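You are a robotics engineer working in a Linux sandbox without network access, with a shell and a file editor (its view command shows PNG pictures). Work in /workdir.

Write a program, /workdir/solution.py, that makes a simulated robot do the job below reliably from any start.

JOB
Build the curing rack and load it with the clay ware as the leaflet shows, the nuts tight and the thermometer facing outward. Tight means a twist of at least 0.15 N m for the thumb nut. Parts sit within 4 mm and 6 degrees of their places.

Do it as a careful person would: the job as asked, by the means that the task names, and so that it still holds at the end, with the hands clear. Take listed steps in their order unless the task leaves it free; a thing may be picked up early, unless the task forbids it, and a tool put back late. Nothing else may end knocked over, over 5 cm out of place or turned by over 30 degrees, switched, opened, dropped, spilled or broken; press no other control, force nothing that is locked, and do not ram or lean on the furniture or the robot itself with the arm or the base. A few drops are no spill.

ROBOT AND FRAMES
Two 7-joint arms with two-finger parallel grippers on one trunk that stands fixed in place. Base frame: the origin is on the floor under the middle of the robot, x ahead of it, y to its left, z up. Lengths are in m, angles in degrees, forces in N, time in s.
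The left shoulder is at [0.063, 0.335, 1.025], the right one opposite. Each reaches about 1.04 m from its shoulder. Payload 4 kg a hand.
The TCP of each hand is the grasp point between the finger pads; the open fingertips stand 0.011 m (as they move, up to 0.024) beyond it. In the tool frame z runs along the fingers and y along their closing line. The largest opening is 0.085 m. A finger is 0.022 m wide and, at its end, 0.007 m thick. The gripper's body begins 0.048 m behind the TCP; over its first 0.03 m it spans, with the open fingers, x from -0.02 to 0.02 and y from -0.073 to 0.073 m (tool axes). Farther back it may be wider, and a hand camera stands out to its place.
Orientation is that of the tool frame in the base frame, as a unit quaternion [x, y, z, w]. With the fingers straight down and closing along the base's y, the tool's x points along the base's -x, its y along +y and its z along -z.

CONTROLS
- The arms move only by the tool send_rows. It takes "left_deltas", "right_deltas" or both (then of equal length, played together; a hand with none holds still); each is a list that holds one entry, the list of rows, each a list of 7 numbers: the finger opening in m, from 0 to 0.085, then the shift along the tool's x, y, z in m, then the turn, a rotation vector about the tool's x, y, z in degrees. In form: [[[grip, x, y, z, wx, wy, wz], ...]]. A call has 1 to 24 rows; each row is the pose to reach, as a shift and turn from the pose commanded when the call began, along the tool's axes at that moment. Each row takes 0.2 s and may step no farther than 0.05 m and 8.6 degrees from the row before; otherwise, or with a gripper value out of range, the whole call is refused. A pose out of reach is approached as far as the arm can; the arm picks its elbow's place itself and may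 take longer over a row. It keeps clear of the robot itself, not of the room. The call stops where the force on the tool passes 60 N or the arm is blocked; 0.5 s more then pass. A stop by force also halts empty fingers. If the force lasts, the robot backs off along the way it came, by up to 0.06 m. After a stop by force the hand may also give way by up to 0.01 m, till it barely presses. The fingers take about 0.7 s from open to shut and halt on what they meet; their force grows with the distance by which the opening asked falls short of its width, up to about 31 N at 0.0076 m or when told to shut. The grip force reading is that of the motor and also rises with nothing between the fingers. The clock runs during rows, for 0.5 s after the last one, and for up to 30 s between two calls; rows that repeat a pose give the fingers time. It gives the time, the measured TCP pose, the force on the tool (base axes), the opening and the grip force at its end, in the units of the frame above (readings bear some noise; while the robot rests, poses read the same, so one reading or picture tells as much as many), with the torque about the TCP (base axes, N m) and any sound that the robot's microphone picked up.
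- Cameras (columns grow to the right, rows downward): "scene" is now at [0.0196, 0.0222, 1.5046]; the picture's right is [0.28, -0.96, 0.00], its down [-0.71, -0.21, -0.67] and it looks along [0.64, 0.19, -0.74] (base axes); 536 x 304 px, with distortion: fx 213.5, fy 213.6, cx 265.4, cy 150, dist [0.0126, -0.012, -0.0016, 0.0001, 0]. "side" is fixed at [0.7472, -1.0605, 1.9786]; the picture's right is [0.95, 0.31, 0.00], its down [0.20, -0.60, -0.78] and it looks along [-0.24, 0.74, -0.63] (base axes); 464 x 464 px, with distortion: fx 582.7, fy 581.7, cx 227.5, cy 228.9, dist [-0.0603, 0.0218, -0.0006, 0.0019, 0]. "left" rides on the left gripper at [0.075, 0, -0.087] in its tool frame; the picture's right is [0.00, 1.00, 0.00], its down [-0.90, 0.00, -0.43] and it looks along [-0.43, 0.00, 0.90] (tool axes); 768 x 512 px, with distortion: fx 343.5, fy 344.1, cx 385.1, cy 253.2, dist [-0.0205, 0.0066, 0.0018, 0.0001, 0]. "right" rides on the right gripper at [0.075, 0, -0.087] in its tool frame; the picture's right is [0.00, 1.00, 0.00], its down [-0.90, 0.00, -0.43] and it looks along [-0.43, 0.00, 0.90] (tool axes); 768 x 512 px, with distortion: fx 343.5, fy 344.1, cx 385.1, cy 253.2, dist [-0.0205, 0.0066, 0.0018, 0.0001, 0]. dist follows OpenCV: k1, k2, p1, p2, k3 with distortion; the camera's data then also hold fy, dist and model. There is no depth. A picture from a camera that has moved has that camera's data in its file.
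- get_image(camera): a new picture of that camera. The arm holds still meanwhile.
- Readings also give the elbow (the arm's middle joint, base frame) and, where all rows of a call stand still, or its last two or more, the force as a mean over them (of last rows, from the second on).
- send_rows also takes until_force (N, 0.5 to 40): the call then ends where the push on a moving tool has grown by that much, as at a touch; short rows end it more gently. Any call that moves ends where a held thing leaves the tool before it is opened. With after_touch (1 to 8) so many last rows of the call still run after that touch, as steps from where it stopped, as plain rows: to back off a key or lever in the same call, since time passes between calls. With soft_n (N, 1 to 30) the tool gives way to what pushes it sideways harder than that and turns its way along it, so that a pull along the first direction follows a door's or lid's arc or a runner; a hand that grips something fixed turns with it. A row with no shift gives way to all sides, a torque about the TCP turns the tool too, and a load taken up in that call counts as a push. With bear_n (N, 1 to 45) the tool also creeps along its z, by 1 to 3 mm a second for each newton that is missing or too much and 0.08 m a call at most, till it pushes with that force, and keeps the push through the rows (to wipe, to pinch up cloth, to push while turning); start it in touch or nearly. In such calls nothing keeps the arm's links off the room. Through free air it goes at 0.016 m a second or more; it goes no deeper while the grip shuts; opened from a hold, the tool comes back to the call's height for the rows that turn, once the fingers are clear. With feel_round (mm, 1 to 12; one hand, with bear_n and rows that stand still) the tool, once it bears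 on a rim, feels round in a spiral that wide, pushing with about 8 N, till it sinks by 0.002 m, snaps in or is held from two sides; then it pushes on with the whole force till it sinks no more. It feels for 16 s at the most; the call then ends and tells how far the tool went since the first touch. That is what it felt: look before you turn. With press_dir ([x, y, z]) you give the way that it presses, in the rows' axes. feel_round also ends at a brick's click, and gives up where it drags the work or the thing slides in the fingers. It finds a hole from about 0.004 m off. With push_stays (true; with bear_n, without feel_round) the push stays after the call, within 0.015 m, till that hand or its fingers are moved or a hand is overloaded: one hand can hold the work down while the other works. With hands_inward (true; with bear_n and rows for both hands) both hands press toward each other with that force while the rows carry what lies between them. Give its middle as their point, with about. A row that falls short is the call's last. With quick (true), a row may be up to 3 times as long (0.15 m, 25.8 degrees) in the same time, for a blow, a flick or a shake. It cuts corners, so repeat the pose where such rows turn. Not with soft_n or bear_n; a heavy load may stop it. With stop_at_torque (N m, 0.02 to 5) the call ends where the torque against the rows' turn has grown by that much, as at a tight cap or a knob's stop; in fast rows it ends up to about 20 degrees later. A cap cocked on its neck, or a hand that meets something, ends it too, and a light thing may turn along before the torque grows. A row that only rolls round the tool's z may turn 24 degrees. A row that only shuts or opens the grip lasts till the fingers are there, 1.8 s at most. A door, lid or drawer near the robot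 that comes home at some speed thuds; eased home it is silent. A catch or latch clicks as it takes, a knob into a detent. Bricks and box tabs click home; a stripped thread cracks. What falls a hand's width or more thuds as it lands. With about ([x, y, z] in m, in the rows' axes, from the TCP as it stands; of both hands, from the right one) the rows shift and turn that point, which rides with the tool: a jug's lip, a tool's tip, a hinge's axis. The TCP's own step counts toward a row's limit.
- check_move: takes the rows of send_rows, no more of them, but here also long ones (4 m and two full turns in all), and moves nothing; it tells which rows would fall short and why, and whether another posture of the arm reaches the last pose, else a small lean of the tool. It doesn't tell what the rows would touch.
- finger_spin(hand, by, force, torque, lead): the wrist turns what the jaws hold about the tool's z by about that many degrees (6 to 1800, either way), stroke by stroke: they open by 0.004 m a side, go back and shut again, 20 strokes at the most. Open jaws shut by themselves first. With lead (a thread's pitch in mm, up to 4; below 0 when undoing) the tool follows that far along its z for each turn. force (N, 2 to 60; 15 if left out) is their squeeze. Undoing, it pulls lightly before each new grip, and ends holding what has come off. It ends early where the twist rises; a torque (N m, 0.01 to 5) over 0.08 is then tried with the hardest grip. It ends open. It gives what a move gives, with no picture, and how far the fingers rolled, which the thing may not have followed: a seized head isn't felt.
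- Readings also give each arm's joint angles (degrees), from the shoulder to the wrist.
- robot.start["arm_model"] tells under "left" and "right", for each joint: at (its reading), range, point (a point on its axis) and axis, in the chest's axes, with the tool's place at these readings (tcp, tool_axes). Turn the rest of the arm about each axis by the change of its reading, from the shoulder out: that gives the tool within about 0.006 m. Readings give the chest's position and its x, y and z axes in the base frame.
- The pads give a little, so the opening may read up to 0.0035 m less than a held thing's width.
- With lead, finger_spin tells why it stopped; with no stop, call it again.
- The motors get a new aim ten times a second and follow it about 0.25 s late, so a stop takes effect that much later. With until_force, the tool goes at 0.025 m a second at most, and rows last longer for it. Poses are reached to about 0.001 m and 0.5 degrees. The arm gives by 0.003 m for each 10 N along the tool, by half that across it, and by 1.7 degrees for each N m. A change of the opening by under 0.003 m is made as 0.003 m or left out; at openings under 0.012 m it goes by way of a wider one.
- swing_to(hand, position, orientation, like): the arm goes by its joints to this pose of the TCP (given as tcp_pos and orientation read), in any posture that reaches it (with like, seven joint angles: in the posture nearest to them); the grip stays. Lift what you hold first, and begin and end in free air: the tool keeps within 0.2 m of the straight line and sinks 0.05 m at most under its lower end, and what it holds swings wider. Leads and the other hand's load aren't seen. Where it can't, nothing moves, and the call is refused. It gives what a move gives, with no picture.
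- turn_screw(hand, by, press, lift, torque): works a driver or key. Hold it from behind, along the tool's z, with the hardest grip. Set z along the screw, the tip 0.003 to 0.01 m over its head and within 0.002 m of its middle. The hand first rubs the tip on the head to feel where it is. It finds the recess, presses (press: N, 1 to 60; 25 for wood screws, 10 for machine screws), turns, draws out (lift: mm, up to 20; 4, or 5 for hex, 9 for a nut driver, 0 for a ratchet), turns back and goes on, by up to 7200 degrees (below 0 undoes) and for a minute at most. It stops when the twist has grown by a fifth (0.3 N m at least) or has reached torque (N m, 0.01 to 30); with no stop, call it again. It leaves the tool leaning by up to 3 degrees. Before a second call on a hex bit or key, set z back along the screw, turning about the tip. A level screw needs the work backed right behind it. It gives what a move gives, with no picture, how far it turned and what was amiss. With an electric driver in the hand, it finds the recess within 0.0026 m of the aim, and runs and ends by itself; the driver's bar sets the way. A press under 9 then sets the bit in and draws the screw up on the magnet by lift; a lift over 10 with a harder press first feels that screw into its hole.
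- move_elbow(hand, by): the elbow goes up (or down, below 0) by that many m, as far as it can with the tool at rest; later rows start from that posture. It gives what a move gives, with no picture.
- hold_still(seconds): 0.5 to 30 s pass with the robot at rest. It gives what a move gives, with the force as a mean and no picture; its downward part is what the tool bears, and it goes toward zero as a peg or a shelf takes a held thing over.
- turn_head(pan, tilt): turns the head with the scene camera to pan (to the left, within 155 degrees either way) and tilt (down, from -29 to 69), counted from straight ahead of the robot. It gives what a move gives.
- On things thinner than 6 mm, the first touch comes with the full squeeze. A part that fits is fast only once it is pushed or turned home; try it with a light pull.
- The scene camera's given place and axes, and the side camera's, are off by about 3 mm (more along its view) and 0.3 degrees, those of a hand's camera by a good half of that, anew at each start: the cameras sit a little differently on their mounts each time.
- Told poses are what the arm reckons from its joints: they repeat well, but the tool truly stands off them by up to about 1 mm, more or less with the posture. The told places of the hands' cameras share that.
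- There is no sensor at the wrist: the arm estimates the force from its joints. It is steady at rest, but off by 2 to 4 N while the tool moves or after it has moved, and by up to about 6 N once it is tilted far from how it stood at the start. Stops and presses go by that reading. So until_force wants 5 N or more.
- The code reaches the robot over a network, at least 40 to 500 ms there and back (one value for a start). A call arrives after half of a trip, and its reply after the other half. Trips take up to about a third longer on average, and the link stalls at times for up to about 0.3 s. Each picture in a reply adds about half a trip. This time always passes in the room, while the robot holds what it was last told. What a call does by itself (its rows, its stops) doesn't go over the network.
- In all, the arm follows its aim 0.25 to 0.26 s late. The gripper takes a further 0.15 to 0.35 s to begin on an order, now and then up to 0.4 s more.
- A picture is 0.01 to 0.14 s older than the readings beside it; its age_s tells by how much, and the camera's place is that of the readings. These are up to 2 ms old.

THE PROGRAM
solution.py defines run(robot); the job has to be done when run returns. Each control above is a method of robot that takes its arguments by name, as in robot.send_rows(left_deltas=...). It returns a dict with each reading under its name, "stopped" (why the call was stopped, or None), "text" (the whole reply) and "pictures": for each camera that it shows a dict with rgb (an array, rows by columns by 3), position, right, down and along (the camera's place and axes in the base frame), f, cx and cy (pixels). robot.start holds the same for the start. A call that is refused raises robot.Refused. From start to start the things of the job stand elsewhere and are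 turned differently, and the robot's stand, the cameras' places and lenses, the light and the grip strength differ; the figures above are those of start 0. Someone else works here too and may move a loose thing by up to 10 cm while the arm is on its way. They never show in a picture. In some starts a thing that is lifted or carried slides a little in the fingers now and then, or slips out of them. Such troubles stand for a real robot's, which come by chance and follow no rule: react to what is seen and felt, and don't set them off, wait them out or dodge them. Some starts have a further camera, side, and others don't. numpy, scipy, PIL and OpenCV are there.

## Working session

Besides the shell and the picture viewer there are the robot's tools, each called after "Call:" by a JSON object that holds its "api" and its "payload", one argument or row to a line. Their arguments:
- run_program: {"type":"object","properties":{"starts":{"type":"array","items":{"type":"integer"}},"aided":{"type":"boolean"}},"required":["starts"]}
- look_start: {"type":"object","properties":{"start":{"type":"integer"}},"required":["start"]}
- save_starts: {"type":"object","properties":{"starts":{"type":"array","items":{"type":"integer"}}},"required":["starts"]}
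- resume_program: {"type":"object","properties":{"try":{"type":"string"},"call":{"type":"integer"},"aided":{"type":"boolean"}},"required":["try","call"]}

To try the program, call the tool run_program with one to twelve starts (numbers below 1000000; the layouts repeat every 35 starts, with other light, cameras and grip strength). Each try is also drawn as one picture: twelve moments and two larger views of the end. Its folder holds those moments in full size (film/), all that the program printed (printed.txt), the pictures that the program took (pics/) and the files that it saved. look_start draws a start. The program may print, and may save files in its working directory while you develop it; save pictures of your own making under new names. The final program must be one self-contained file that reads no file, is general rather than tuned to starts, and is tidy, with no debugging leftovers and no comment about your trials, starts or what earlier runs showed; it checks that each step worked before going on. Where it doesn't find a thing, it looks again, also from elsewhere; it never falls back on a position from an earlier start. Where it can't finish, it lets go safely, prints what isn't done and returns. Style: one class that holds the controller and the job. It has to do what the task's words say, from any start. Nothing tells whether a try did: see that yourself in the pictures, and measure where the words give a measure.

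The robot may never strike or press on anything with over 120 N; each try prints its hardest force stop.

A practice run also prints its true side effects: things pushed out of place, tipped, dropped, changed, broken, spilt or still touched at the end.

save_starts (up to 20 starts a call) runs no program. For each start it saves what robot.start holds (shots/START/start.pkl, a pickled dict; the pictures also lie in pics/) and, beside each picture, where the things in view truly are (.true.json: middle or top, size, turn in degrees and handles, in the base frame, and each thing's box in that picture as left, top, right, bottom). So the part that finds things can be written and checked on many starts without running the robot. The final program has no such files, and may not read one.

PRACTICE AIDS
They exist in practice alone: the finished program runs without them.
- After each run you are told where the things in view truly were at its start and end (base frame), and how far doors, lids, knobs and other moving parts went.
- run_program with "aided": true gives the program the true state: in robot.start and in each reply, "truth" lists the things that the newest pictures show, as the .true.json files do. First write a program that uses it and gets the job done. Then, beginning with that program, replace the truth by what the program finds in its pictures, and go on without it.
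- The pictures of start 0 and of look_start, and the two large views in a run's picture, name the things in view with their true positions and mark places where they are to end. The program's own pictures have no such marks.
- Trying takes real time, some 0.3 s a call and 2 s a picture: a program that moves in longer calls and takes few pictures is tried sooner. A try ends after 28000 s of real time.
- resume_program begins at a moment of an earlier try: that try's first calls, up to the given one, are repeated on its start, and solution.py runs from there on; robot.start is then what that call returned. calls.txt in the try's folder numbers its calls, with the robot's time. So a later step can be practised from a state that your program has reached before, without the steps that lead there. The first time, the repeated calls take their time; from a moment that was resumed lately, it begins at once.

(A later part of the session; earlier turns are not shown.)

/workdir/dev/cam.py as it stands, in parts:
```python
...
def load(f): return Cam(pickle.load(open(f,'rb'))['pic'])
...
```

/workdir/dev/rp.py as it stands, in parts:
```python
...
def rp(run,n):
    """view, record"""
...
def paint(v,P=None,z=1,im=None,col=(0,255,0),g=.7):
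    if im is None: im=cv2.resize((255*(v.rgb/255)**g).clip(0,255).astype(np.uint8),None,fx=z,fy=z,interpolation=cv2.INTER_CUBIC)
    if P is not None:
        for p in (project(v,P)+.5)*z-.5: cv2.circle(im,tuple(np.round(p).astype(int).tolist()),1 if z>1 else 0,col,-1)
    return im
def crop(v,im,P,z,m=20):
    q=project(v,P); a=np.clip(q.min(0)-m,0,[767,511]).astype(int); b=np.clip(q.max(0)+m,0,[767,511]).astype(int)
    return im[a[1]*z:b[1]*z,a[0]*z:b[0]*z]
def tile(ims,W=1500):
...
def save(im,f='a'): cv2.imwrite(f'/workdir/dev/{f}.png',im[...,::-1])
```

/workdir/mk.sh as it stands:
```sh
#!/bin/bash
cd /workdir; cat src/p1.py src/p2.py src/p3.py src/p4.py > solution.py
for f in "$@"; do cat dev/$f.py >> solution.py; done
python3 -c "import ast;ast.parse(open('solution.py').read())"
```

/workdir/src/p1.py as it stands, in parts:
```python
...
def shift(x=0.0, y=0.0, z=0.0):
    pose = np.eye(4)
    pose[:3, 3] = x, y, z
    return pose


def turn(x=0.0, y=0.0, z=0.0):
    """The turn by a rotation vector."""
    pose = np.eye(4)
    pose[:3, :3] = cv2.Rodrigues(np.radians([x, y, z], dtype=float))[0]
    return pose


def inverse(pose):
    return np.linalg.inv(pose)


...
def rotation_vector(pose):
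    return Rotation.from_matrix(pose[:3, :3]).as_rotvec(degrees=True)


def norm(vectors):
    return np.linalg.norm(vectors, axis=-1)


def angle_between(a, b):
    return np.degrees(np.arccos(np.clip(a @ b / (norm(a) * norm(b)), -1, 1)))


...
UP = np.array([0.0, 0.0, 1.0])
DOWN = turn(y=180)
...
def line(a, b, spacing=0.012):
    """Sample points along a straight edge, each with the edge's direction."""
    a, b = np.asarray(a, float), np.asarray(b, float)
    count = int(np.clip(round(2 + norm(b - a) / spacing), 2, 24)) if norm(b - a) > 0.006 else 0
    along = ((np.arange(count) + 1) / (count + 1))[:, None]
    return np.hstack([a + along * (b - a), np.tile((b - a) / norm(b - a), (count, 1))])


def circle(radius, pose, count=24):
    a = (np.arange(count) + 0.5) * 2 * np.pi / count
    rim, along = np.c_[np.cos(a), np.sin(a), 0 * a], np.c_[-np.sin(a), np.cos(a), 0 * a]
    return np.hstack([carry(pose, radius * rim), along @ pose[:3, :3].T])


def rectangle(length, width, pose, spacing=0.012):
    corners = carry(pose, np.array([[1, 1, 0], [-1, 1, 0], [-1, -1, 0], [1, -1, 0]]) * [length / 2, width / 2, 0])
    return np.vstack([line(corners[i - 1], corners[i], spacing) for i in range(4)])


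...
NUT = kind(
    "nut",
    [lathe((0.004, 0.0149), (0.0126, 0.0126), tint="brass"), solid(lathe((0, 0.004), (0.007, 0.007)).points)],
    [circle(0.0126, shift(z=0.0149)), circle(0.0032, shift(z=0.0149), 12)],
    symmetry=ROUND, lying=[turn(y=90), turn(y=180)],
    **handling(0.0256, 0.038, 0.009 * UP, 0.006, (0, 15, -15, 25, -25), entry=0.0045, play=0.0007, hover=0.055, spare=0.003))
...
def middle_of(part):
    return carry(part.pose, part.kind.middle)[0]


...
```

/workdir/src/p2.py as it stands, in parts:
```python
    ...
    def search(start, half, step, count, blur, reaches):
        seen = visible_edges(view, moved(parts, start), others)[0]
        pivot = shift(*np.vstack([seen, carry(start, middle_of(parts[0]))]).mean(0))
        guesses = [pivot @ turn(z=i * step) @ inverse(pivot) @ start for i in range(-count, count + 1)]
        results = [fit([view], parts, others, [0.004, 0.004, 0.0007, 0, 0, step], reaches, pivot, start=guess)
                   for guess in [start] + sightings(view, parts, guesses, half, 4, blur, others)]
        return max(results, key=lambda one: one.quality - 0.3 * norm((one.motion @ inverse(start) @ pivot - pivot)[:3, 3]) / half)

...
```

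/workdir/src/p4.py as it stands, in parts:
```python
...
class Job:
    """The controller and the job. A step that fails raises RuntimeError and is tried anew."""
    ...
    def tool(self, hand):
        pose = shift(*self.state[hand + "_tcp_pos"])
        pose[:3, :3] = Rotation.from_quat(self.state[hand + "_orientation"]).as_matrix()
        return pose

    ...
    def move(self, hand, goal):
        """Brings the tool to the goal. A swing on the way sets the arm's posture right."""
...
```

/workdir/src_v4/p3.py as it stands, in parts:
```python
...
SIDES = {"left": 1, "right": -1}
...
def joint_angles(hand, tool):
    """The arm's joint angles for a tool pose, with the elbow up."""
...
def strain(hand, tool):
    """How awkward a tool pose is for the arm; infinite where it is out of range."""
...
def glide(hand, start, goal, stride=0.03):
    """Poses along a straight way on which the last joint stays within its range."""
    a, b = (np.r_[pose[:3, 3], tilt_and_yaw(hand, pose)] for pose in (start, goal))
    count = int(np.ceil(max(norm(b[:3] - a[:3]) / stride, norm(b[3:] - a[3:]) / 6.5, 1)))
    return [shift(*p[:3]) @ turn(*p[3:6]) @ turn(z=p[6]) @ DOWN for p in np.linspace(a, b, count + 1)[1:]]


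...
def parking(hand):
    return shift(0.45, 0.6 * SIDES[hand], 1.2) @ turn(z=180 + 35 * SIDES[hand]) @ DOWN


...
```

View /workdir/runs/028_start3/film.png

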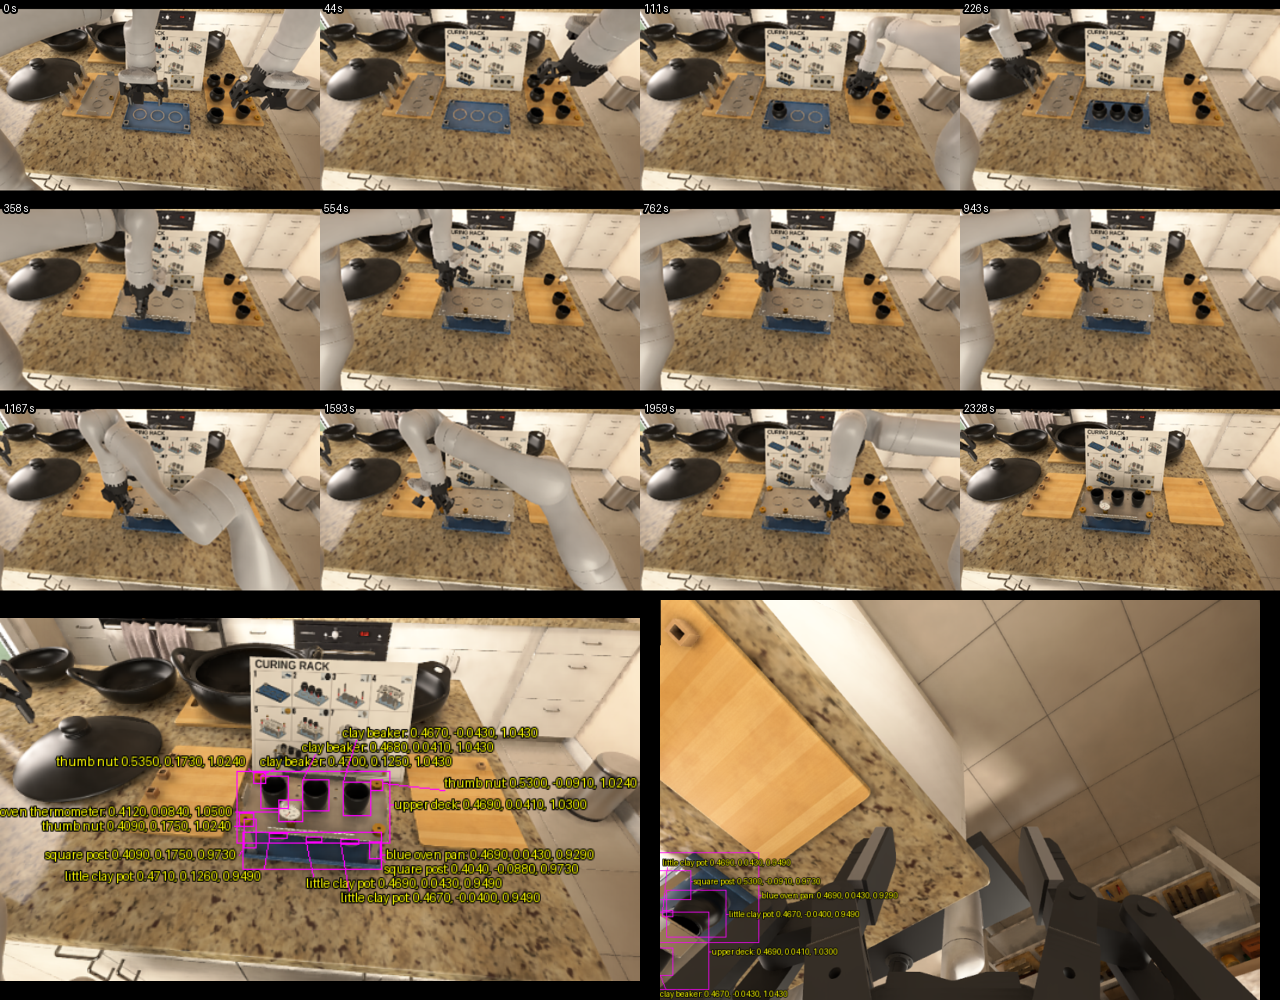

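```bash
cd /workdir; for s in 0 2 3 14 20 50; do echo == $s; grep "measure_load" runs/028_start$s/log.txt | grep -v deck | sed -E 's/.*measure_load (v[0-9]+) (SLID )?([a-z]+)\(.* t([0-9.]+)\) (err\[.*\]) q.* in(\[.*\])/\1 \2\3 t\4 \6/' | tr -s ' ' | tr '\n' ';'; echo; grep measure_load runs/028_start$s/log.txt | grep deck | head -1 | cut -c14-; done; sed -n 266,290p runs/028_start14/log.txt | cut -c1-170; cd dev; python3 - <<'E'
from rp import *
ims=[]
for run,n in (('028_start0',107),('028_start0',110),('028_start0',112),('028_start2',70),('028_start2',71),('028_start14',104)):
    v,d=rp(run,n); im=paint(v,z=2)
    nuts=[p for p in d.true if p.kind is NUT]
    c=min(nuts,key=lambda p:norm(middle_of(p)-v.eye)) if n!=104 else None
    ims.append(crop(v,im,middle_of(c)[None],2,100) if c else paint(v))
save(tile(ims,1650))
E
```

```text
== 0
v10 pot t0.1 [-0.5 0. 2.2];v20 pot t0.3 [1. 0.1 1.7];v27 pot t0.1 [0.8 0. 2.1];v33 SLID post t0.2 [-0.4 0. 29.4];v41 post t0.2 [-0.1 -0. 18.6];v46 post t0.3 [-0.1 -0. 18.5];v54 post t0.3 [-1. -0.1 19. ];v63 post t0.4 [-1.6 -0.1 17.6];v82 nut t0.1 [-0.1 0. 19.5];v85 nut t0.1 [ 0.1 0. 19.1];v103 nut t0.1 [ 0.2 0.1 18.8];
  measure_load v73 SLID deck(0.4680,0.1905,1.0597 y39.5 t3.1) err[1.0,-0.5,-0.3 y0.5 T3] q1.35/1.96 in[ 40.5 -66.1  15. ]
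== 2
v9 pot t0.1 [-0.2 0. 2.3];v17 pot t0.2 [0.9 0. 1.2];v24 pot t0.5 [ 1. -0. 2.];v31 post t0.4 [-1.5 0.1 18.4];v37 post t0.2 [-1.6 0.1 18. ];v43 post t0.5 [-1.6 0.1 18.4];v52 post t0.6 [-2. -0.1 17.6];
  measure_load v62 SLID deck(0.5149,0.2310,1.0623 y-88.4 t1.7) err[0.9,-0.0,-0.7 y-0.4 T2] q2.03/2.05 in[ 40.  -66.1  13. ]
== 3
v10 pot t0.1 [0.4 0.1 2.3];v17 pot t0.2 [0.1 0. 2.5];v24 pot t0.1 [ 0.3 -0. 1.5];v30 post t0.2 [-0.9 0.1 18.1];v38 post t0.2 [-0.1 -0.1 17.8];v46 post t0.2 [-1.4 -0.1 18.1];v54 post t0.6 [-2.2 -0.1 18.1];v72 nut t0.2 [-0. -0. 20.2];v76 nut t0.2 [-0. -0. 19.8];v111 nut t0.4 [ 0.4 -0. 19.9];v152 nut t0.2 [-0. 0. 19.7];v168 nut t0.6 [ 0.5 -0. 19.6];v186 beaker t0.5 [-5.3 0.4 17.7];v194 beaker t0.2 [-1.6 0.1 18.7];v200 beaker t0.3 [-4.3 0.3 17.9];v207 thermometer t1.0 [-5.2 0.2 21.6];
  measure_load v63 SLID deck(0.4703,0.0441,1.0618 y-90.5 t1.6) err[0.3,1.1,-0.2 y-0.5 T2] q2.10/2.10 in[ 39.9 -66.2  13.1]
== 14
v10 pot t0.8 [0.8 0.2 1.8];v18 pot t0.4 [0. 0.2 2.7];v24 pot t0.5 [1.2 0.1 2.2];v32 post t0.1 [-1.5 -0.1 17.9];v41 post t0.2 [-0.4 0.2 19.1];v48 post t0.7 [-0.9 0.1 18.1];v56 SLID post t0.8 [-1.7 -0.1 18.5];v74 nut t0.2 [ 0.2 -0. 19.9];v77 nut t0.2 [ 0.8 0. 19.8];v114 nut t0.1 [-1.8 0.4 19.6];v117 nut t0.4 [ 0.3 0. 20.5];v130 nut t0.2 [ 0.7 0.1 19.6];v159 nut t0.2 [-0.7 -0. 19.3];v173 beaker t0.2 [-4.6 -0.3 17.6];v180 beaker t0.2 [-1.8 0.3 17.8];v187 beaker t0.2 [-1.1 0.3 18. ];v194 thermometer t0.4 [-5.1 0. 21.8];
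  measure_load v66 SLID deck(0.5345,0.0152,1.0593 y-95.9 t2.2) err[-0.5,1.2,-1.7 y0.1 T2] q1.95/2.00 in[ 39.6 -66.1  13.6]
== 20
v10 pot t0.3 [0.3 0.3 1.8];v16 pot t0.2 [0.9 0. 1.9];v23 pot t0.2 [-0.6 0. 1.4];v29 post t0.6 [-3.6 -0.1 17.8];v36 post t0.4 [-1.7 -0. 18.1];v43 post t0.3 [-1. 0.1 18. ];v50 post t0.2 [-1.3 -0. 18.5];v66 nut t0.1 [ 0. 0. 19.3];v69 nut t0.4 [ 0.6 -0. 19.8];v92 nut t0.2 [-0.8 -0.1 22. ];v110 nut t0.4 [ 0.3 0. 19.3];v149 nut t0.3 [ 0. 0. 20.];v164 beaker t0.0 [-1.6 0.5 18.3];v171 beaker t0.2 [-3.2 0.1 19.9];v177 beaker t0.2 [-5. 0.4 18.1];v185 thermometer t0.8 [-5.1 0.1 21.6];
  measure_load v57 SLID deck(0.5475,0.0057,1.0596 y-60.8 t1.9) err[-0.5,0.7,-1.4 y0.2 T2] q1.78/1.99 in[ 40.7 -66.2  13.9]
== 50
v10 pot t0.4 [ 0.5 -0.1 2.1];v17 pot t0.3 [0. 0.1 2.2];v24 pot t0.5 [1. 0.1 2.4];v31 post t0.1 [-3. 0.1 17.5];v39 post t0.4 [-1.3 -0.1 18. ];v45 post t0.3 [-0.8 0.1 18. ];v52 post t0.5 [-1.9 -0.1 18.3];v68 nut t0.1 [-0.4 -0.1 19.5];v71 nut t0.2 [ 0. -0.1 19.9];v103 nut t0.2 [-0.4 -0.1 19.5];v135 nut t0.2 [ 0.2 -0.1 19.3];v160 nut t0.1 [-0.1 -0. 20. ];v174 beaker t0.2 [-4.6 0.3 17.8];v180 beaker t0.4 [-2.2 -0.1 18.1];v186 beaker t0.1 [-2.2 0.1 17.9];v193 thermometer t0.8 [-5.4 -0.1 21.5];
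  measure_load v60 SLID deck(0.5272,0.0090,1.0594 y-78.0 t2.3) err[0.2,1.0,-0.6 y0.0 T3] q2.02/2.03 in[ 39.9 -66.2  14. ]
  985.2 c486   inspect nut(0.5109,-0.0675,1.0219 y0.0 t0.0)
  993.3 c489    examine v110x1 nut(0.5103,-0.0709,1.0218 y0.0 t0.0) err[1.3,0.1,-5.2 T33] q1.80 s0.79
  997.4 c491    examine v111x2 nut(0.5095,-0.0690,1.0267 y0.6 t30.4) err[0.5,2.0,-0.3 T33] q2.20 s0.98
  997.4 c491   pick nut(0.5095,-0.0690,1.0267 y0.6 t30.4) right
 1000.9 c493    examine v112x1 nut(0.5101,-0.0690,1.0274 y0.6 t30.2) err[1.1,2.0,0.4 T33] q2.24 s1.00
 1004.9 c495    order until_fo=8.0 ->None  z1.0466 F[-0.9, 0.5, 2.4] w0.038
 1004.9 c496    examine v113x2 nut(0.5097,-0.0696,1.0269 y-1.7 t31.1) err[0.7,1.4,-0.1 T33] q2.18 s0.93
 1008.6 c498     order until_fo=14.0 ->None  z1.0626 F[-0.7, 1.3, 0.7] w0.0252
 1008.6 c498    lift v113 e[-0.6 -0.1  0.3] w0.0252 F30.3 tilt6 right
 1008.6 c498   set_down
 1013.2 c500    measure_load v114 nut(0.3288,0.0009,0.9425 y74.9 t0.1) err[-0.2,0.9,-0.5 T3] q2.15/2.23 in[-1.8  0.4 19.6]
 1017.8 c502    order until_fo=6.0 -> the force on the tool changed by as much as was a  z0.9418 F[-2.3, 0.0, 0.8] w0.0252
 1021.2 c504  fill OPEN nut cpu 52
 1021.2 c504   pick nut(0.3306,0.0003,0.9235 y74.8 t0.2) left
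 1035.7 c510    examine v115x1 nut(0.3295,0.0008,0.9225 y74.8 t0.0) err[-0.5,0.8,0.5 T0] q2.04 s1.00
 1039.6 c512    order until_fo=8.0 ->None  z0.9424 F[-0.7, -1.0, 1.6] w0.0385
 1039.6 c513    examine v116x2 nut(0.3293,0.0008,0.9221 y74.8 t0.0) err[-0.7,0.8,0.1 T0] q2.03 s1.00
 1043.2 c515     order until_fo=14.0 ->None  z0.9589 F[-1.1, -1.0, 0.5] w0.0252
 1043.2 c515    lift v116 e[0.4 0.3 0.8] w0.0252 F30.1 tilt0 left
 1048.3 c517   measure_load v117 nut(0.4866,0.1517,1.0515 y-177.0 t0.4) err[-0.4,0.7,-0.5 T0] q2.08/2.08 in[ 0.3  0.  20.5]
 1048.3 c517   measure_seat v117 deck(0.5346,0.0137,1.0275 y-96.6 t0.0) err[-0.4,-0.3,-2.5 y0.4 T0] q1.38
 1050.3 c519   measure_seat v118 deck(0.5347,0.0138,1.0277 y-96.5 t0.0) err[-0.3,-0.2,-2.3 y0.5 T0] q1.45
 1052.1 c521   measure_seat v119 deck(0.5347,0.0138,1.0276 y-96.5 t0.0) err[-0.3,-0.2,-2.4 y0.5 T0] q1.38
 1054.6 c522   order until_fo=6.0 -> the force on the tool changed by as much as was a  z1.0503 F[0.4, -1.5, 2.7] w0.0252
 1061.3 c524    order bear_n=5 ->None  z1.0497 F[-0.6, -2.0, 4.7] w0.0252
```

View /workdir/dev/a.png

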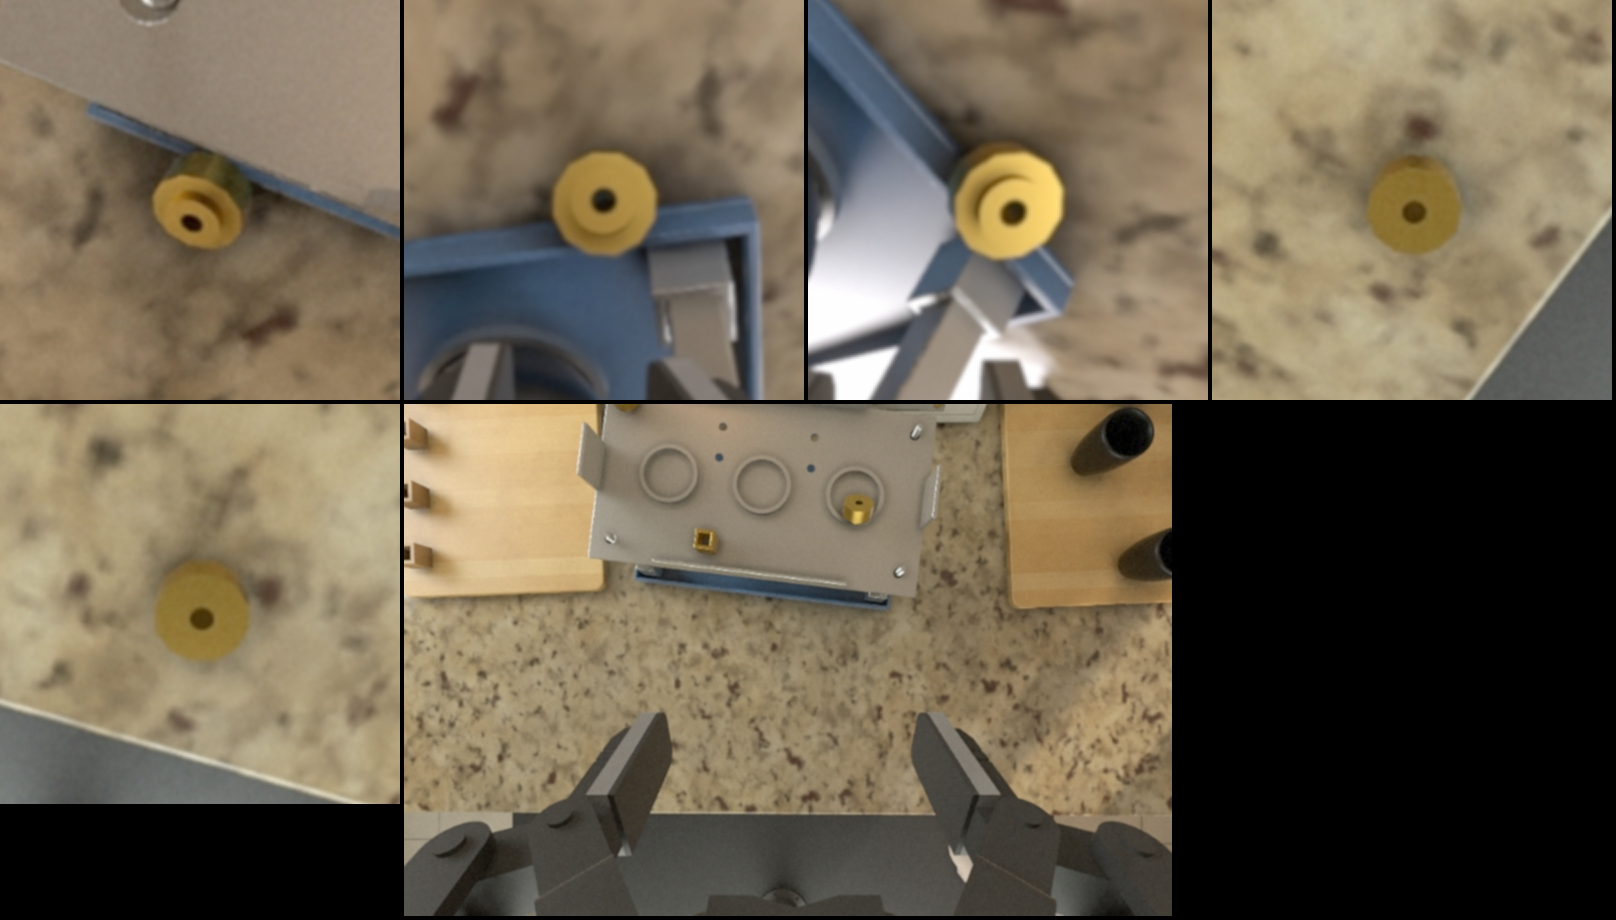

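```bash
cd /workdir; cat > dev/x4.py <<'E'

def build(self):
    rng = np.random.default_rng(0); out = []
    for hand in SIDES:
        self.move(hand, parking(hand))
    for hand in SIDES:
        self.move(hand, shift(0.45, 0.25 * SIDES[hand], 1.25) @ turn(z=180) @ DOWN)
        n = 0
        while n < 260:
            tilt = rng.choice([0, 20, 30, 45, 60]); a = rng.uniform(0, 360)
            T = shift(rng.uniform(.2, .6), rng.uniform(-.35, .5) * SIDES[hand], rng.choice([.94, 1.0])) @ turn(z=a) @ turn(y=tilt) @ turn(z=rng.choice([0, 180])) @ DOWN
            if strain(hand, T) == np.inf: continue
            w = T[:3, 3] - .3095 * T[:3, 2]
            if norm(w[:2]) > 0.4 and rng.random() < .8: continue
            n += 1
            here = self.tool(hand); top = shift(z=1.2 - T[2, 3]) @ T
            path = glide(hand, here, top)
            path = [path[i] for i in np.unique(np.linspace(0, len(path) - 1, 6).round().astype(int))] + [T]
            rows = [[.04, *(inverse(here) @ p)[:3, 3], *rotation_vector(inverse(here) @ p)] for p in path]
            try:
                r = self.robot.check_move(**{hand + '_deltas': [np.array(rows).tolist()]})
                text = r['text']
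            except self.robot.Refused as e:
                text = 'REFUSED ' + str(e); r = {}
            if n < 3: print(list(r), text[:600])
            out.append((hand, T, len(rows), text))
        self.move(hand, parking(hand))
    pickle.dump(out, open('reach.pkl', 'wb'))
Job.build = build
E
python3 dev/mkres.py 028_start0 v007 x4; sed -n 18,26p runs/028_start0/calls.txt | cut -c1-150
```

```text
resume at call 27
18 40.6 s send_rows
19 40.7 s get_image
20 43.0 s swing_to
21 44.2 s send_rows
22 44.3 s get_image
23 59.6 s swing_to
24 60.7 s send_rows
25 64.9 s swing_to
26 67.9 s send_rows
```

```bash
cd /workdir; grep -n "pick beaker" runs/028_start14/log.txt | head -1; awk '/pick beaker/{f=1} f' runs/028_start14/log.txt | cut -c1-175 | sed -n 1,24p; echo; for s in 3 14 20 50; do echo "== $s"; awk '/twist/{printf "%s ", $4} /SEATED nut/{print "|"}' runs/028_start$s/log.txt; grep -c "until_fo=6" runs/028_start$s/log.txt; grep -i "crack\|thud\|MISS\|NOT\|NONE " runs/028_start$s/log.txt | grep -v "None " | cut -c1-140 | head -8; done
```

```text
469: 1794.3 c886   pick beaker(0.4918,-0.4105,0.9504 y0.0 t0.0) right
 1794.3 c886   pick beaker(0.4918,-0.4105,0.9504 y0.0 t0.0) right
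 1803.0 c890    examine v171x1 beaker(0.4914,-0.4117,0.9500 y0.0 t0.0) err[0.4,1.3,-1.0 T0] q2.28 s1.00
 1807.0 c892    order until_fo=8.0 ->None  z0.9685 F[-1.7, -0.1, 2.3] w0.0699
 1807.0 c893    examine v172x2 beaker(0.4912,-0.4118,0.9500 y0.0 t0.0) err[0.2,1.2,-1.0 T0] q2.09 s1.00
 1811.0 c895     order until_fo=14.0 ->None  z0.986 F[-1.2, 0.0, -0.7] w0.0533
 1811.0 c895    lift v172 e[0.1 0.4 0.1] w0.0533 F30.1 tilt20 right
 1817.4 c898   measure_load v173 beaker(0.5453,0.0980,1.0680 y53.4 t0.2) err[-2.7,-0.0,-8.0 T5] q1.75/1.89 in[-4.6 -0.3 17.6]
 1817.4 c898   measure_seat v173 deck(0.5358,0.0143,1.0288 y-96.1 t0.0) err[-0.2,1.3,-1.2 y-0.1 T0] q1.52
 1819.5 c900   measure_seat v174 deck(0.5358,0.0141,1.0284 y-96.1 t0.0) err[-0.2,1.1,-1.6 y-0.1 T0] q1.71
 1822.8 c901   order until_fo=6.0 -> the force on the tool changed by as much as was a  z1.0568 F[-0.6, -0.3, 3.0] w0.0525
 1826.1 c904   measure_seat v175 deck(0.5361,0.0147,1.0288 y-96.0 t0.0) err[0.1,1.7,-1.2 y-0.0 T0] q1.96
 1826.1 c904   inspect beaker(0.5445,0.0975,1.0387 y53.8 t0.1)
 1826.1 c904    examine v175x1 beaker(0.5436,0.0968,1.0421 y53.8 t0.0) err[-2.4,-0.2,-3.9 T9] q2.11 s1.00
 1830.0 c906    examine v176x2 beaker(0.5441,0.0969,1.0432 y53.8 t0.0) err[-1.9,-0.1,-2.8 T9] q2.03 s1.00
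 1830.0 c906  fill SEATED beaker cpu 63
 1830.0 c906   pick beaker(0.6130,-0.3553,0.9505 y0.0 t0.0) right
 1837.6 c910    examine v177x1 beaker(0.6119,-0.3559,0.9502 y0.0 t0.0) err[-0.1,1.1,-0.8 T0] q2.26 s1.00
 1841.6 c912    order until_fo=8.0 ->None  z0.9683 F[0.0, -0.3, 1.2] w0.0705
 1841.6 c913    examine v178x2 beaker(0.6118,-0.3562,0.9501 y0.0 t0.0) err[-0.2,0.8,-0.9 T0] q2.24 s1.00
 1843.2 c914    order until_fo=8.0 ->None  z0.9687 F[-0.6, -0.2, 0.7] w0.0705
 1843.2 c915    examine v179x2 beaker(0.6116,-0.3562,0.9497 y0.0 t0.0) err[-0.4,0.8,-1.3 T0] q2.16 s1.00
 1847.5 c917     order until_fo=14.0 ->None  z0.9861 F[-1.2, 0.4, -1.5] w0.0541
 1847.5 c917    lift v179 e[-0.2 -0.7 -0.3] w0.0541 F29.5 tilt10 right
 1852.2 c919   measure_load v180 beaker(0.5345,0.0168,1.0654 y39.4 t0.2) err[0.5,1.8,-0.6 T0] q2.03/2.08 in[-1.8  0.3 17.8]

== 3
0.050 0.008 -0.041 0.018 0.036 -0.004 0.049 -0.002 -0.201 -0.163 0.079 0.022 -0.240 -0.150 0.106 -0.191 0.059 0.237 -0.021 -0.021 0.157 -0.089 0.020 0.270 -0.040 0.018 -0.111 -0.109 0.312 0.029 0.080 0.049 -0.101 -0.073 0.198 0.049 0.147 0.000 0.096 0.051 -0.001 -0.099 -0.172 0.040 0.199 0.083 |
0.010 0.030 0.031 -0.010 -0.001 -0.170 0.010 0.050 0.029 -0.140 0.050 -0.040 -0.011 -0.069 0.040 -0.021 0.001 0.051 -0.039 -0.019 -0.030 0.029 -0.030 -0.030 -0.029 0.170 0.061 0.011 0.021 0.069 0.050 -0.000 0.050 0.050 0.011 0.001 0.067 0.092 0.071 0.110 0.101 0.020 0.039 0.131 0.028 0.099 0.051 0.041 0.069 0.061 0.191 0.060 0.150 0.120 0.090 0.120 0.081 0.070 |
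0.020 0.011 0.009 -0.019 -0.047 0.024 0.093 -0.019 0.042 0.009 0.001 -0.040 0.260 0.210 |
-0.010 0.041 0.009 0.020 0.021 -0.062 0.011 0.131 0.059 0.050 -0.030 0.108 0.127 0.100 0.120 0.109 0.129 |
27
== 14
0.060 0.010 0.010 0.020 0.000 -0.050 0.010 0.000 -0.000 -0.010 0.000 0.020 0.010 0.230 -0.009 -0.070 -0.040 0.020 0.050 -0.029 -0.111 -0.092 -0.080 -0.041 0.096 -0.031 -0.030 0.051 -0.060 -0.010 0.010 -0.141 0.009 -0.061 -0.052 0.040 0.118 0.080 0.189 |
-0.201 0.069 0.019 0.010 -0.070 -0.000 -0.091 0.079 0.175 |
0.020 0.009 0.030 0.020 0.020 0.000 0.010 0.000 0.030 -0.009 0.080 0.129 0.079 -0.050 0.049 0.199 0.040 0.131 0.101 0.070 0.060 0.110 -0.070 0.008 0.130 0.138 -0.039 0.110 0.140 0.020 0.228 0.088 |
0.020 0.059 0.030 0.029 -0.020 0.031 0.152 -0.020 0.080 0.039 -0.010 0.167 0.159 |
29
  926.5 c460   !! drive RuntimeError('the nut is not in the fingers as it should be')
  944.1 c467    examine v105x1 NOT nut(0.5003,-0.3334,1.0266 y-159.8 t90.0) err[-99.7,145.6,94.6 T0] q0.81 s1.00
  944.1 c467    look_at NONE nut(0.4805,0.0621,1.0266 y-21.8 t90.0)
  955.1 c473    examine v106x1 NOT nut(0.6237,0.4057,0.9324 y-180.0 t180.0) err[10.7,268.7,-91.6 T0] q0.48 s0.80
  963.6 c477    look_at NONE nut(0.4824,0.0626,1.0266 y79.5 t90.0)
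  963.6 c477    look_at NONE nut(0.4793,0.0620,1.0218 y-0.0 t0.0)
  973.7 c480    examine v108x1 NOT nut(0.4849,0.3995,0.9324 y-180.0 t180.0) err[-128.1,262.5,-91.6 T0] q0.46 s0.79
== 20
0.010 0.010 0.010 0.030 0.060 -0.060 0.089 -0.069 0.029 -0.129 -0.003 0.065 -0.038 0.033 0.019 0.099 0.062 0.022 0.020 0.056 0.150 0.075 0.068 0.086 0.032 0.230 0.328 |
0.015 0.019 0.011 0.020 0.022 -0.008 0.016 0.039 -0.012 0.028 -0.024 0.072 0.007 0.045 0.022 -0.252 -0.046 -0.011 0.065 -0.033 0.112 0.245 |
0.000 0.020 0.020 0.080 -0.037 0.202 0.070 -0.001 -0.020 -0.010 0.010 -0.030 -0.020 0.062 0.001 -0.030 0.010 -0.030 -0.009 -0.011 -0.069 -0.009 -0.031 0.030 0.022 0.030 0.020 -0.031 0.071 0.021 0.040 0.088 0.040 0.040 0.009 0.020 0.069 0.100 0.071 -0.030 0.050 0.030 0.131 0.000 0.040 -0.079 -0.068 0.000 0.018 -0.040 0.071 0.120 0.069 0.030 0.099 0.211 |
0.020 0.037 0.119 -0.009 0.030 0.129 -0.089 0.099 0.034 0.078 -0.121 0.049 0.159 0.302 |
26
== 50
0.020 0.008 0.039 0.040 -0.070 0.020 -0.070 -0.010 0.040 0.070 -0.018 0.117 0.060 0.060 0.090 0.020 -0.010 -0.047 0.134 0.081 0.031 0.121 -0.159 0.060 -0.070 0.029 0.049 0.041 0.201 0.002 0.020 0.101 0.112 0.060 0.152 0.011 -0.001 -0.030 0.071 -0.070 0.100 0.021 0.131 0.201 |
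0.040 0.010 0.020 0.062 0.001 -0.128 0.083 -0.059 0.020 0.022 0.031 -0.058 -0.010 -0.000 0.050 -0.019 -0.047 -0.088 0.010 0.000 0.001 0.111 -0.030 0.010 -0.000 0.064 0.133 0.090 0.010 0.061 0.060 -0.030 0.050 -0.069 0.110 0.061 0.021 0.111 0.050 0.050 0.080 0.069 0.130 0.040 0.070 0.039 0.178 0.089 |
-0.000 0.020 0.000 0.021 -0.040 0.010 0.050 0.020 0.010 -0.019 -0.000 -0.050 0.027 -0.039 0.020 -0.040 -0.030 -0.150 0.121 -0.050 -0.050 0.050 -0.030 -0.070 0.090 0.019 0.090 0.050 -0.000 0.040 -0.100 0.000 0.173 0.081 |
0.020 -0.030 0.010 0.040 0.161 0.013 0.272 0.023 0.001 -0.018 -0.118 0.112 0.194 |
25
```

```bash
cd /workdir; grep -l finger_spin runs/*/calls.txt | head -20; for f in $(grep -l finger_spin runs/*/calls.txt | head -8); do d=$(dirname $f); echo == $d; cat $d/printed.txt $d/log.txt 2>/dev/null | grep -i "spin\|twist\|rolled" | head -8 | cut -c1-330; done; grep -h "stop_at" runs/0[12]*/log.txt 2>/dev/null | tail -20 | cut -c1-160
```

```text
runs/013_start3/calls.txt
runs/015_start3/calls.txt
== runs/013_start3
spin t 322.2 [0.405, -0.0894, 1.0451] F [-1.7, -0.2, -0.4] T [0.2, 0.0, -0.05] w 0.0057 24.3 the grip shut on nothing {'heard': 'thud', 'fingers rolled': 200.0, 'strokes': 2}
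fingers rolled: 200.0
spin t 344.7 [0.4036, -0.0897, 1.0443] F [-0.8, -0.7, -1.7] T [0.2, -0.05, 0.02] w 0.0129 0.0  {'fingers rolled': 360.0, 'strokes': 3}
fingers rolled: 360.0
== runs/015_start3
spin t 405.0 [0.4055, -0.0906, 1.0403] F [-2.5, 0.1, -1.7] T [0.09, -0.34, -0.09] w 0.0384 0.1  {'fingers rolled': 720.0, 'strokes': 5}
spin t 466.8 [0.4058, -0.0912, 1.0407] F [-0.4, -0.7, -0.3] T [0.18, 0.0, -0.07] w 0.0381 0.0 the twist at the wrist rose to the torque asked for {'fingers rolled': 527.0, 'strokes': 6}
```

Call:
{"api": "resume_program", "payload": {
  "try": "028_start0",
  "call": 27,
  "aided": true
}}

```text
start 0: the program ran to its end; ended at 126 s after 536 calls; force stops 0; side effects: none; picture: runs/029_start0/film.png
truly, at the start (base frame, m): blue oven pan middle [0.466, 0.192, 0.929], turned -140.0 degrees; upper deck middle [0.584, 0.494, 0.941], turned 2.0 degrees; square post middle [0.464, 0.615, 0.979], turned -88.0 degrees; square post middle [0.534, 0.617, 0.979], turned -88.0 degrees; square post middle [0.604, 0.62, 0.979], turned -88.0 degrees; square post middle [0.674, 0.622, 0.979], turned -88.0 degrees; little clay pot middle [0.484, -0.084, 0.955], turned -152.0 degrees; clay beaker middle [0.467, -0.22, 0.951], turned 115.0 degrees; little clay pot middle [0.603, -0.128, 0.955], turned -91.0 degrees; clay beaker middle [0.601, -0.222, 0.951], turned -91.0 degrees; little clay pot middle [0.706, -0.13, 0.955], turned -91.0 degrees; clay beaker middle [0.705, -0.224, 0.951], turned -91.0 degrees; oven thermometer middle [0.731, -0.29, 0.958], turned -91.0 degrees; thumb nut middle [0.486, -0.292, 0.932], turned -91.0 degrees; thumb nut middle [0.544, -0.293, 0.932], turned -91.0 degrees; thumb nut middle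 [0.602, -0.293, 0.932], turned -91.0 degrees
truly, at the end (base frame, m): blue oven pan middle [0.466, 0.192, 0.929], turned -140.0 degrees; upper deck middle [0.584, 0.494, 0.941], turned 2.0 degrees; square post middle [0.464, 0.615, 0.979], turned -88.0 degrees; square post middle [0.534, 0.617, 0.979], turned -88.0 degrees; square post middle [0.604, 0.62, 0.979], turned -88.0 degrees; square post middle [0.674, 0.622, 0.979], turned -88.0 degrees; little clay pot middle [0.484, -0.084, 0.955], turned -152.0 degrees; clay beaker middle [0.467, -0.22, 0.951], turned 115.0 degrees; little clay pot middle [0.603, -0.128, 0.955], turned -91.0 degrees; clay beaker middle [0.601, -0.222, 0.951], turned -91.0 degrees; little clay pot middle [0.706, -0.13, 0.955], turned -91.0 degrees; clay beaker middle [0.705, -0.224, 0.951], turned -91.0 degrees; oven thermometer middle [0.731, -0.29, 0.958], turned -91.0 degrees; thumb nut middle [0.486, -0.292, 0.932], turned -91.0 degrees; thumb nut middle [0.544, -0.293, 0.932], turned -91.0 degrees; thumb nut middle [0.602, -0.293, 0.932], turned -91.0 degrees
['stopped', 'text', 'left hand would fall short', 'truth', 'pictures'] left hand would fall short: row 6, 7 (row 6: joint 6 at its end (1 is at the shoulder); short by 0.097 m and 5.0 degrees; another posture of the arm reaches the last pose)
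['stopped', 'text', 'every row is in reach', 'truth', 'pictures'] every row is in reach
['stopped', 'text', 'right hand would fall short', 'truth', 'pictures'] right hand would fall short: row 6, 7 (row 6: the arm would meet the robot's body; short by 0.051 m and 8.0 degrees; no clear posture reaches the last pose from here; it does with the tool turned by [6.0, -5.0, 13.0] degrees about the base axes)
['stopped', 'text', 'right hand would fall short', 'truth', 'pictures'] right hand would fall short: row 4, 5, 6, 7 (row 4: joint 6 at its end (1 is at the shoulder); short by 0.058 m and 9.0 degrees; another posture of the arm reaches the last pose)
end 125.9 pics 0 cpu 2
```

```bash
cd /workdir/dev; export OMP_NUM_THREADS=1; cat > q3.py <<'E'
from rp import *
import re,collections
out=pickle.load(open('/workdir/runs/029_start0/reach.pkl','rb'))
C=collections.Counter(); P=[]
for hand,T,n,text in out:
    m=re.search(r'row ([\d, ]+) \(row \d+: ([^;(]*)',text)
    last=bool(m) and str(n) in m.group(1).replace(' ','').split(',')
    why=m.group(2).strip() if m else text[:20]
    other='another posture' in text
    C[(why,last,other)]+=1
    w=T[:3,3]-.3095*T[:3,2]; s=SIDES[hand]
    P.append((w[0],w[1]*s,w[2],T[0,3],T[1,3]*s,angle_between(T[:3,2],-UP),0 if not m else 1 if not last else 2 if other else 3,why,joint_angles(hand,T)))
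for k,v in C.most_common(): print(v,k)
im=np.full((900,1500,3),255,np.uint8)
for j,sel in enumerate((lambda p:True,lambda p:True)):
  o=np.array([50+750*j,520])
  for g in np.arange(-.4,.81,.1):
    cv2.line(im,(int(o[0]+g*800),0),(int(o[0]+g*800),900),(220,220,220)) if 0<=g else 0; cv2.line(im,(o[0],int(o[1]-g*800)),(o[0]+650,int(o[1]-g*800)),(220,220,220) if abs(g)>.01 else (0,0,0))
  for p in P:
    x,y=(p[0],p[1]) if j==0 else (p[3],p[4])
    col=[(0,180,0),(0,200,200),(255,160,0),(255,0,0)][p[6]]
    c=(int(o[0]+x*800),int(o[1]-y*800))
    if 'body' in p[7]: cv2.rectangle(im,(c[0]-4,c[1]-4),(c[0]+4,c[1]+4),col,-1)
    else: cv2.circle(im,c,4,col,1 if p[6] else -1)
save(im)
E
python3 q3.py; cat ../runs/015_start3/printed.txt | cut -c1-200 | tail -30
```

```text
357 ('every row is in reac', False, False)
72 ('joint 6 at its end', True, True)
35 ('joint 6 at its end', False, True)
21 ("the arm would meet the robot's body", True, True)
6 ('joint 4, 6 at its end', True, True)
5 ('joint 6, 7 at its end', True, True)
5 ('joint 4 at its end', False, True)
3 ('joint 6 at its end', True, False)
3 ('joint 4 at its end', True, True)
2 ('joint 6, 7 at its end', False, True)
2 ("the arm would meet the robot's body", True, False)
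2 ('the arm would meet the other arm', True, False)
2 ('joint 4, 6 at its end', False, True)
1 ('joint 7 at its end', False, True)
1 ("the arm would meet the robot's body", False, True)
1 ('joint 4, 6 at its end', False, False)
1 ('joint 7 at its end', True, True)
1 ('joint 4 at its end', True, False)
[63.4, 17.2, 39.3, 88.9, -11.0, 77.5, -133.0] [ 0.4057 -0.091   1.0486]
pull t 311.2 [0.405, -0.0915, 1.0508] F [-0.9, 0.7, -6.1] T [-0.11, -0.03, 0.03] w 0.0261 25.8  
  truth nut [([0.405, -0.091, 1.031], -110.0, 0)]
  truth post [([0.405, -0.091, 0.975], -92.0, 0)]
  truth deck [([0.468, 0.041, 1.031], -90.0, 0)]
back t 313.2 [0.4053, -0.0919, 1.0489] F [-2.3, -0.2, 1.8] T [-0.11, 0.05, -0.03] w 0.0261 25.8  
unroll t 319.9 [0.4048, -0.0921, 1.0472] F [0.0, -0.3, -0.8] T [0.12, 0.04, -0.02] w 0.036 0.0  
  truth nut [([0.405, -0.091, 1.03], -110.0, 0)]
shut t 321.5 [0.4048, -0.0919, 1.0475] F [-0.2, 0.2, -0.5] T [0.18, 0.0, -0.02] w 0.0261 26.1  
roll t 330.1 [0.4048, -0.0924, 1.045] F [-1.6, -0.4, 4.9] T [0.12, -0.09, -0.04] w 0.0261 25.8  
  truth nut [([0.405, -0.092, 1.029], -49.0, 0)]
  truth post [([0.405, -0.092, 0.973], -92.0, 0)]
[25.4, 16.3, -12.4, 87.9, 3.8, 76.1, -148.1] [ 0.4054 -0.0916  1.0447]
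unroll t 337.8 [0.4049, -0.0925, 1.0425] F [-0.4, -1.1, 0.4] T [0.25, 0.02, -0.08] w 0.0357 0.2  
  truth nut [([0.405, -0.092, 1.029], -49.0, 0)]
shut t 339.4 [0.4049, -0.0923, 1.0429] F [-0.2, -0.8, 0.6] T [0.29, 0.02, -0.07] w 0.0261 25.9  
roll t 349.1 [0.4055, -0.0918, 1.0412] F [-2.0, -1.6, 5.8] T [0.2, -0.02, -0.02] w 0.0255 25.8  
  truth nut [([0.405, -0.092, 1.028], 12.0, 0)]
  truth post [([0.405, -0.092, 0.973], -92.0, 0)]
[24.7, 16.6, -13.2, 88.3, 4.1, 75.5, -148.3] [ 0.4062 -0.0909  1.0406]
spin t 405.0 [0.4055, -0.0906, 1.0403] F [-2.5, 0.1, -1.7] T [0.09, -0.34, -0.09] w 0.0384 0.1  {'fingers rolled': 720.0, 'strokes': 5}
  truth nut [([0.405, -0.092, 1.026], 13.0, 0)]
  truth post [([0.405, -0.092, 0.973], -92.0, 0)]
  truth pan [([0.468, 0.041, 0.929], -90.0, 0)]
[29.7, 16.3, -6.6, 88.4, 2.0, 75.5, -106.5] [ 0.4059 -0.0898  1.0401]
spin t 466.8 [0.4058, -0.0912, 1.0407] F [-0.4, -0.7, -0.3] T [0.18, 0.0, -0.07] w 0.0381 0.0 the twist at the wrist rose to the torque asked for {'fingers rolled': 527.0, 'strokes': 6}
  truth nut [([0.405, -0.092, 1.024], 175.0, 0)]
  truth post [([0.405, -0.092, 0.973], -92.0, 0)]
  truth pan [([0.468, 0.041, 0.929], -90.0, 0)]
[27.7, 16.4, -9.1, 88.3, 2.7, 75.5, -56.6] [ 0.4065 -0.0905  1.0403]
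```

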